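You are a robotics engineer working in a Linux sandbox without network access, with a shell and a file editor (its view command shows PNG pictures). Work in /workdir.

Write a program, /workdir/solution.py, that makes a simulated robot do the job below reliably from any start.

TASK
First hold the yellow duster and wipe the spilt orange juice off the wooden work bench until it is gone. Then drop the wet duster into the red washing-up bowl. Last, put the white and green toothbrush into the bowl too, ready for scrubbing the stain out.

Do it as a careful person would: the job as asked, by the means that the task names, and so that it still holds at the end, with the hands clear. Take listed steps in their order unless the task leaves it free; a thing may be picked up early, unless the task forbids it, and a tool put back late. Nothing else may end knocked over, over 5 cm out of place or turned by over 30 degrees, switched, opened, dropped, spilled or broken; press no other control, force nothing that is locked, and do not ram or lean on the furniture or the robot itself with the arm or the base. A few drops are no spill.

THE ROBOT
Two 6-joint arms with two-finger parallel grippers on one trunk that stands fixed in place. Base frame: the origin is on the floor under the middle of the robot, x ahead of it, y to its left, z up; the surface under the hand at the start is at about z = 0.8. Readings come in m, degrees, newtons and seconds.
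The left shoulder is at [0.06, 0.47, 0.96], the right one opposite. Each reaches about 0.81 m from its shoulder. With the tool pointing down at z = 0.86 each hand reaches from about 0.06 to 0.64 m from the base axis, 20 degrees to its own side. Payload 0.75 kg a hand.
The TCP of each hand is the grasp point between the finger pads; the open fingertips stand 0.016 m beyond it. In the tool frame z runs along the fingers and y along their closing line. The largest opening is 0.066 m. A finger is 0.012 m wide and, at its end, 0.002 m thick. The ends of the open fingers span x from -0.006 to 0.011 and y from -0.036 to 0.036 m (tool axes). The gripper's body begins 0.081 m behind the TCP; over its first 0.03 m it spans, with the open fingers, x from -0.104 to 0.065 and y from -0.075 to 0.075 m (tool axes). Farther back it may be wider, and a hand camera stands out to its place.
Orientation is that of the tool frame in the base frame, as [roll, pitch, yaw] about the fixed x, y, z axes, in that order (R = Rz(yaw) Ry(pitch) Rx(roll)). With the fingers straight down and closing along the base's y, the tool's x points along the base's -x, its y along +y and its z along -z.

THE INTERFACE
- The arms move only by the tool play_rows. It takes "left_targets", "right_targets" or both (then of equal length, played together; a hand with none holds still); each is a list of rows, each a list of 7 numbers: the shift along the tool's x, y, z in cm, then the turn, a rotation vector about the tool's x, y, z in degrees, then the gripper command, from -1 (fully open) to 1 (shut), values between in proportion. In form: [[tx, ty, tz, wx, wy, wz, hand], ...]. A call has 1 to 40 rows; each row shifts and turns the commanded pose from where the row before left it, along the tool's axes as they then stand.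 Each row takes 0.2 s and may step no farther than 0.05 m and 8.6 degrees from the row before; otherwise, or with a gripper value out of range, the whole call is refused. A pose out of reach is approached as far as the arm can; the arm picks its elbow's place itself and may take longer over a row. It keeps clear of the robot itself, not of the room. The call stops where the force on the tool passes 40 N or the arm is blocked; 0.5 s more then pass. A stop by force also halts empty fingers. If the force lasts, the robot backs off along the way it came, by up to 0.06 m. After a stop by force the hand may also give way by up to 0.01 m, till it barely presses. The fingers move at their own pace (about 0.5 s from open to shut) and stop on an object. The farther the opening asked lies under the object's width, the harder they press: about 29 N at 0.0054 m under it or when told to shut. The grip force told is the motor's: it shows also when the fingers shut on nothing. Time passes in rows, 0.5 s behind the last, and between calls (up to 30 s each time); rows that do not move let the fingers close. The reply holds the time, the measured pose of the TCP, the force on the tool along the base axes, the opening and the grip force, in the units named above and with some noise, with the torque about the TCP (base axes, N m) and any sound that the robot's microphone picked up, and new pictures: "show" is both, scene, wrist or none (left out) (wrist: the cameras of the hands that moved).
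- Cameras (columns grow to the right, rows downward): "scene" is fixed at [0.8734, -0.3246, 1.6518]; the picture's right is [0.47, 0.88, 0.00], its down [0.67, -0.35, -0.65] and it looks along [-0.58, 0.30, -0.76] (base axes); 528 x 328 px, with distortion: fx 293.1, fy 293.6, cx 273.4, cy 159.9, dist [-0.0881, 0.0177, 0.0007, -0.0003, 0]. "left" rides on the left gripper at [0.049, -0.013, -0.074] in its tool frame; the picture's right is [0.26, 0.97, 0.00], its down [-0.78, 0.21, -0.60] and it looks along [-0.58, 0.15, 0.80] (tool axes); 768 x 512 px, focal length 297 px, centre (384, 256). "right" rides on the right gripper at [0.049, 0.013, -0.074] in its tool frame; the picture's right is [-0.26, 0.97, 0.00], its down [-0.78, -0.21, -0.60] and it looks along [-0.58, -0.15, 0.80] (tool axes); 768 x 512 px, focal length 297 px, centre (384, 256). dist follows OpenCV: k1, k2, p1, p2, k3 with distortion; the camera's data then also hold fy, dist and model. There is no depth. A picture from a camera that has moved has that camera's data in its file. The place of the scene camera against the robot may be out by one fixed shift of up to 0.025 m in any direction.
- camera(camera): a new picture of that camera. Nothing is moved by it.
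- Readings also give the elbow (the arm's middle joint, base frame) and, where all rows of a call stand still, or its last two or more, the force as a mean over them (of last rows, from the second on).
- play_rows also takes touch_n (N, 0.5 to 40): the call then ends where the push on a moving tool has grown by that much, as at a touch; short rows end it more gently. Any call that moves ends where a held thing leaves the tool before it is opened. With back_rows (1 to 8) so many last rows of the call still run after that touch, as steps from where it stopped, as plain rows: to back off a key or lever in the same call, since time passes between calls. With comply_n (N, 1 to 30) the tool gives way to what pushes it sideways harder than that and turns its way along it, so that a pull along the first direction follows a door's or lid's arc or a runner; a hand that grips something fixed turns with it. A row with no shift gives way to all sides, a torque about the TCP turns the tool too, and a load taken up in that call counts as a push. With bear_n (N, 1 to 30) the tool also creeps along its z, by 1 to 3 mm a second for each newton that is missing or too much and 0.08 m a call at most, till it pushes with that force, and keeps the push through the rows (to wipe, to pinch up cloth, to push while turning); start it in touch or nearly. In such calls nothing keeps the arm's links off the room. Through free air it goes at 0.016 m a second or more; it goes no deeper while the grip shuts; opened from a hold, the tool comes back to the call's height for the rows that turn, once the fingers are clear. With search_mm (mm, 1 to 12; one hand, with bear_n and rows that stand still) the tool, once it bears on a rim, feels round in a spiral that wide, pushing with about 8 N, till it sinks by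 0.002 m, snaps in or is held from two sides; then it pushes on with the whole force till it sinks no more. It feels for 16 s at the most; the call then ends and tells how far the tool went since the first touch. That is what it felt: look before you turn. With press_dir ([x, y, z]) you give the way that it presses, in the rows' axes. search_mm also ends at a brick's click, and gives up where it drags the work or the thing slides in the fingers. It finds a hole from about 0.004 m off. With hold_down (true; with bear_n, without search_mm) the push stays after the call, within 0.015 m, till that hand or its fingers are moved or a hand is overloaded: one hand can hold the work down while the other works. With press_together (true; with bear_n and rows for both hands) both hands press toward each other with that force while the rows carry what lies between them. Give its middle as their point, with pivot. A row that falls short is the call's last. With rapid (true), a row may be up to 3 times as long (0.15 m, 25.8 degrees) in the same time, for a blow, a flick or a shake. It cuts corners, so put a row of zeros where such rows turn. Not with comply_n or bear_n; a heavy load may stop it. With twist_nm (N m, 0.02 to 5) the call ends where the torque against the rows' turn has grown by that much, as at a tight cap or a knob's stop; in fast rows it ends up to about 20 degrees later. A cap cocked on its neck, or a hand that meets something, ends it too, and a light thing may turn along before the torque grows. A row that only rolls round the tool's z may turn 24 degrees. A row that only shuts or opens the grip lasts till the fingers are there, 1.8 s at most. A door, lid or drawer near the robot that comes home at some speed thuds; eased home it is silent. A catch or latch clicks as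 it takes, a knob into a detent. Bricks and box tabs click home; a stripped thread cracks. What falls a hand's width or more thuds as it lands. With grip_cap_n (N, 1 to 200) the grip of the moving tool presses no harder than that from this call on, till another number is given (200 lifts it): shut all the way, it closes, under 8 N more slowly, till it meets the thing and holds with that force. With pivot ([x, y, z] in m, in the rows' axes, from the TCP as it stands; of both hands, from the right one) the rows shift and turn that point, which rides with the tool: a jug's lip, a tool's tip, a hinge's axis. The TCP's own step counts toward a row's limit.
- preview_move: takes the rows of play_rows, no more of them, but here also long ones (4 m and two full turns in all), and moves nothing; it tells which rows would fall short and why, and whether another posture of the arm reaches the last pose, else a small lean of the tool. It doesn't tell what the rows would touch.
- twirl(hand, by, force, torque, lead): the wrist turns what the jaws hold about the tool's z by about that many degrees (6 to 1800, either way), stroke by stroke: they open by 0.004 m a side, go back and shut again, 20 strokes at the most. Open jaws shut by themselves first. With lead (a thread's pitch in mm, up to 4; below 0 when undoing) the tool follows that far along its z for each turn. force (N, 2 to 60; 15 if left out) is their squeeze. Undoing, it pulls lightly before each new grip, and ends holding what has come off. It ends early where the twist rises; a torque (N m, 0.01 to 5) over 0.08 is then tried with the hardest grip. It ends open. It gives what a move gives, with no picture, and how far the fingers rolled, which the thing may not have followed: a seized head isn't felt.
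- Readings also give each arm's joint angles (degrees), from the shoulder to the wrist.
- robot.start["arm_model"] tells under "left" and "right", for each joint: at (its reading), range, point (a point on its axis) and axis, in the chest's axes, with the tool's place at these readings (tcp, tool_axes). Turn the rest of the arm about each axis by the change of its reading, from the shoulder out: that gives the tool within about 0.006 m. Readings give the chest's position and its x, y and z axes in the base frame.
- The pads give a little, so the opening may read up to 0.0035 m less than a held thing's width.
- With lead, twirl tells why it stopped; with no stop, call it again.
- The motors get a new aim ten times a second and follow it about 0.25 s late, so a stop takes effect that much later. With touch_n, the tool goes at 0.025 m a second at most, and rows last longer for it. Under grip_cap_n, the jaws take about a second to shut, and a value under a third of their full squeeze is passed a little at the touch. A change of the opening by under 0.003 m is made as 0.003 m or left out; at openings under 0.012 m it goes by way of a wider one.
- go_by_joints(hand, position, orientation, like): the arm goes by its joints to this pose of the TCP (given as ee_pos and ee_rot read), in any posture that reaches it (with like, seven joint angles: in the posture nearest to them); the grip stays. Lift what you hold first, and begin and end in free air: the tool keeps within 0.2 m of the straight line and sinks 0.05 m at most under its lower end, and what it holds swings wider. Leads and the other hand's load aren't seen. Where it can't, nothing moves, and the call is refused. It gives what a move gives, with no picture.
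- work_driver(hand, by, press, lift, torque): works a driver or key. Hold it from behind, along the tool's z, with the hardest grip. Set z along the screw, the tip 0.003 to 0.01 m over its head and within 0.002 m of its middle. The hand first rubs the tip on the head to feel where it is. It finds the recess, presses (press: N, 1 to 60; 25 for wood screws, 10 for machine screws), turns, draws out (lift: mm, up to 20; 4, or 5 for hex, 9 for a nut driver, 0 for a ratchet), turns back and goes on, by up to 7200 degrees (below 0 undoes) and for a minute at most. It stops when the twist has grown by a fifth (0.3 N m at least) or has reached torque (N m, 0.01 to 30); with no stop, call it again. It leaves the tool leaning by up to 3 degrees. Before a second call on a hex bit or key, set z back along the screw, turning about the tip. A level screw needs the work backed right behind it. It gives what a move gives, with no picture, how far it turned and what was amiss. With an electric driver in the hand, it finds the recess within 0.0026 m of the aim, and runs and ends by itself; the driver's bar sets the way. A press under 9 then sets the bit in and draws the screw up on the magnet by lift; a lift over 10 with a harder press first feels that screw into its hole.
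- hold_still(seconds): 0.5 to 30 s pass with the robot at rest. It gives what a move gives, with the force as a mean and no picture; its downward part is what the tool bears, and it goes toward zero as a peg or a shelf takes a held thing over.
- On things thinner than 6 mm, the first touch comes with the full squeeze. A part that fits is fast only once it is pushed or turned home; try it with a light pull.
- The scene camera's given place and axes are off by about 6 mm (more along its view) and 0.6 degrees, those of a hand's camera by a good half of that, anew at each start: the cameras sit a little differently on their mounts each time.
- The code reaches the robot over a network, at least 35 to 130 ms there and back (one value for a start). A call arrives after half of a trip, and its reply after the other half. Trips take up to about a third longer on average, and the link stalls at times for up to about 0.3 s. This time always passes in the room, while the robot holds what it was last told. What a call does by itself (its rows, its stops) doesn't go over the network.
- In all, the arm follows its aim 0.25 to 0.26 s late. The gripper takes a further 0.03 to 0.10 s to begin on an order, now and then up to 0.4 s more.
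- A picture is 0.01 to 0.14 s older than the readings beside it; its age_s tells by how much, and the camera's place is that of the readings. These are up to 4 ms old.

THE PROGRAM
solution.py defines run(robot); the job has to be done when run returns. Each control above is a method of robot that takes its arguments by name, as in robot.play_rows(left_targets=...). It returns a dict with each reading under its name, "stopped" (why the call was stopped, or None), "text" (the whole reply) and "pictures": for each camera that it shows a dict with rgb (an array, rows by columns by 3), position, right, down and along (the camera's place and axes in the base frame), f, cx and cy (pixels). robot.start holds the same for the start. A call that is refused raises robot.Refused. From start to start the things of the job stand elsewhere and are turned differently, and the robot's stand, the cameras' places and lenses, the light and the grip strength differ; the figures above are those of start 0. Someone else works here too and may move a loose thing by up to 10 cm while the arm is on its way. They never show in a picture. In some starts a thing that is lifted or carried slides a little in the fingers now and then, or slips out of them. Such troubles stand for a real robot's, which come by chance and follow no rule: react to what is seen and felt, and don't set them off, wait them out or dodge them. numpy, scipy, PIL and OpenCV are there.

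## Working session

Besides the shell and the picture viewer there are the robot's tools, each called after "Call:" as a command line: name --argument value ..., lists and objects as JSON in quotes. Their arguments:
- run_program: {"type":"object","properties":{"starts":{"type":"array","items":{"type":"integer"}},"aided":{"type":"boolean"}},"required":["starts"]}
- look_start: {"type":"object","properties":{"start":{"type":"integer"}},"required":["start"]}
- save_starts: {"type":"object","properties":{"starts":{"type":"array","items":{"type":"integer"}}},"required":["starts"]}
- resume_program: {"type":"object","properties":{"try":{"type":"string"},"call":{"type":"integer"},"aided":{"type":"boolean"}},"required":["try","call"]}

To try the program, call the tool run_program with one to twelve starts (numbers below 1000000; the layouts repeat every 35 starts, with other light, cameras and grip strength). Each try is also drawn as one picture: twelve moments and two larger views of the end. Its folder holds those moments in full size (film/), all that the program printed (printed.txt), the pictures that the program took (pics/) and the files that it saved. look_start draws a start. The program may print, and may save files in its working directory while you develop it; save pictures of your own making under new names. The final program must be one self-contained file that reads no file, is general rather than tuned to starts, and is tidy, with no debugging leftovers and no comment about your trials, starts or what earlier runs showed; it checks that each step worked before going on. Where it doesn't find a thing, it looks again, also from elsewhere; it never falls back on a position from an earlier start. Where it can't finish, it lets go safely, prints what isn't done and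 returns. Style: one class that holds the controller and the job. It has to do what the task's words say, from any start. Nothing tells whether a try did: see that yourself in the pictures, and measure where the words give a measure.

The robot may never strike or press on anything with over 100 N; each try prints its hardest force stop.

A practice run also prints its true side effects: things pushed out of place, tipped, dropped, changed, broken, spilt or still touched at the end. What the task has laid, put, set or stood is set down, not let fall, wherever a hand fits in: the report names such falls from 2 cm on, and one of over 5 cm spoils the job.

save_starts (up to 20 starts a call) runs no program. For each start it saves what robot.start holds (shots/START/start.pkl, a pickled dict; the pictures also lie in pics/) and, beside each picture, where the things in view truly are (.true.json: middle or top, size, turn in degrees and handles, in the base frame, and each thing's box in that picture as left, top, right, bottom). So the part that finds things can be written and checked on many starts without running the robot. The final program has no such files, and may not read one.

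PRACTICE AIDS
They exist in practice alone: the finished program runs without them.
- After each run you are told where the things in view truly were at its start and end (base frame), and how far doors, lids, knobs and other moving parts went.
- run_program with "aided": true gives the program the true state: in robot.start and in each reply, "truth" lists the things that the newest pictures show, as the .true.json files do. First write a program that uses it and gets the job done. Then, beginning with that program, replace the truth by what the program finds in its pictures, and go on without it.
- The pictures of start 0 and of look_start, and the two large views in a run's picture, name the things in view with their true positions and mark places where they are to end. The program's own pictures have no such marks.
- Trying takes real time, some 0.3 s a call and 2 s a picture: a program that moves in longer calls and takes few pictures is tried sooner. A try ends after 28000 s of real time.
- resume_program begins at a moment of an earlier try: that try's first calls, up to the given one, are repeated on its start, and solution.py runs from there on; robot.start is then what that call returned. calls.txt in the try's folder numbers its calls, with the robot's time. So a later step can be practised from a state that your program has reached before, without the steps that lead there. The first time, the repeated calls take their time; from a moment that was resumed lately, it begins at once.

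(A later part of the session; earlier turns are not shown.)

View /workdir/dev/s.png

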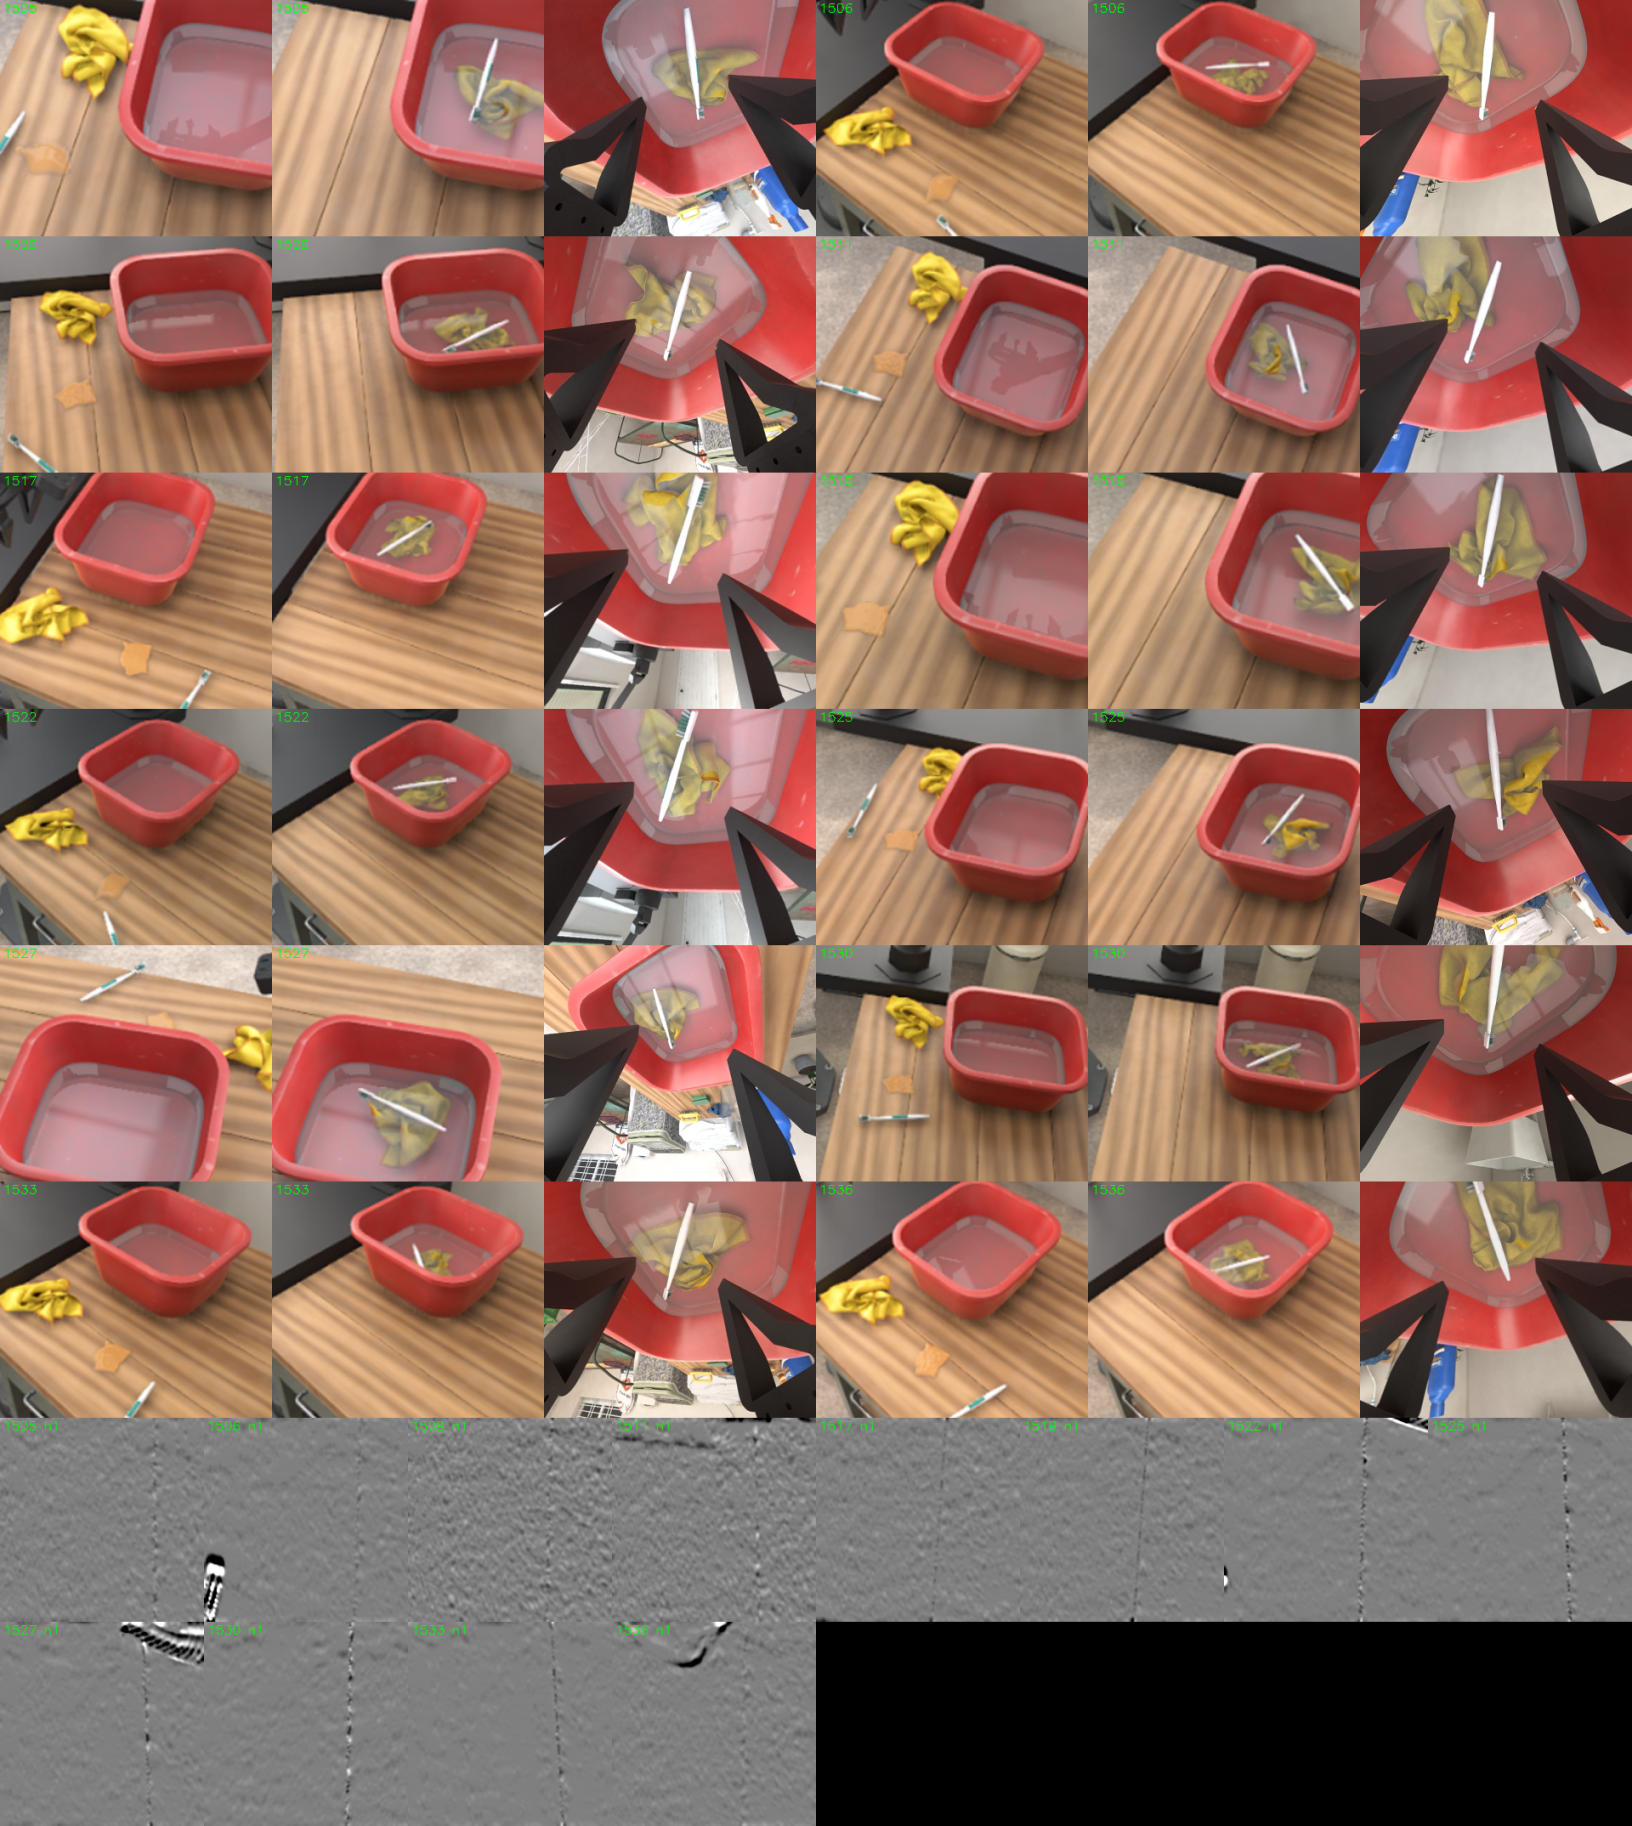

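```bash
cd /workdir && md5sum solution.py dev/final_v8.py && wc -l solution.py && python3 -c "import ast;t=ast.parse(open('solution.py').read());print([ (type(n).__name__, n.name) for n in t.body if isinstance(n,ast.ClassDef)], [n.name for n in t.body if isinstance(n,ast.FunctionDef) and n.name=='run'])" && grep -nE "open\(|imread|imwrite|pickle|np\.load|np\.save|truth" solution.py; echo "grep rc $?"
```

```text
23b9a834150fbfbd8cb0861923cf3a38  solution.py
23b9a834150fbfbd8cb0861923cf3a38  dev/final_v8.py
1296 solution.py
[('ClassDef', 'Setback'), ('ClassDef', 'Job')] ['run']
grep rc 1
```

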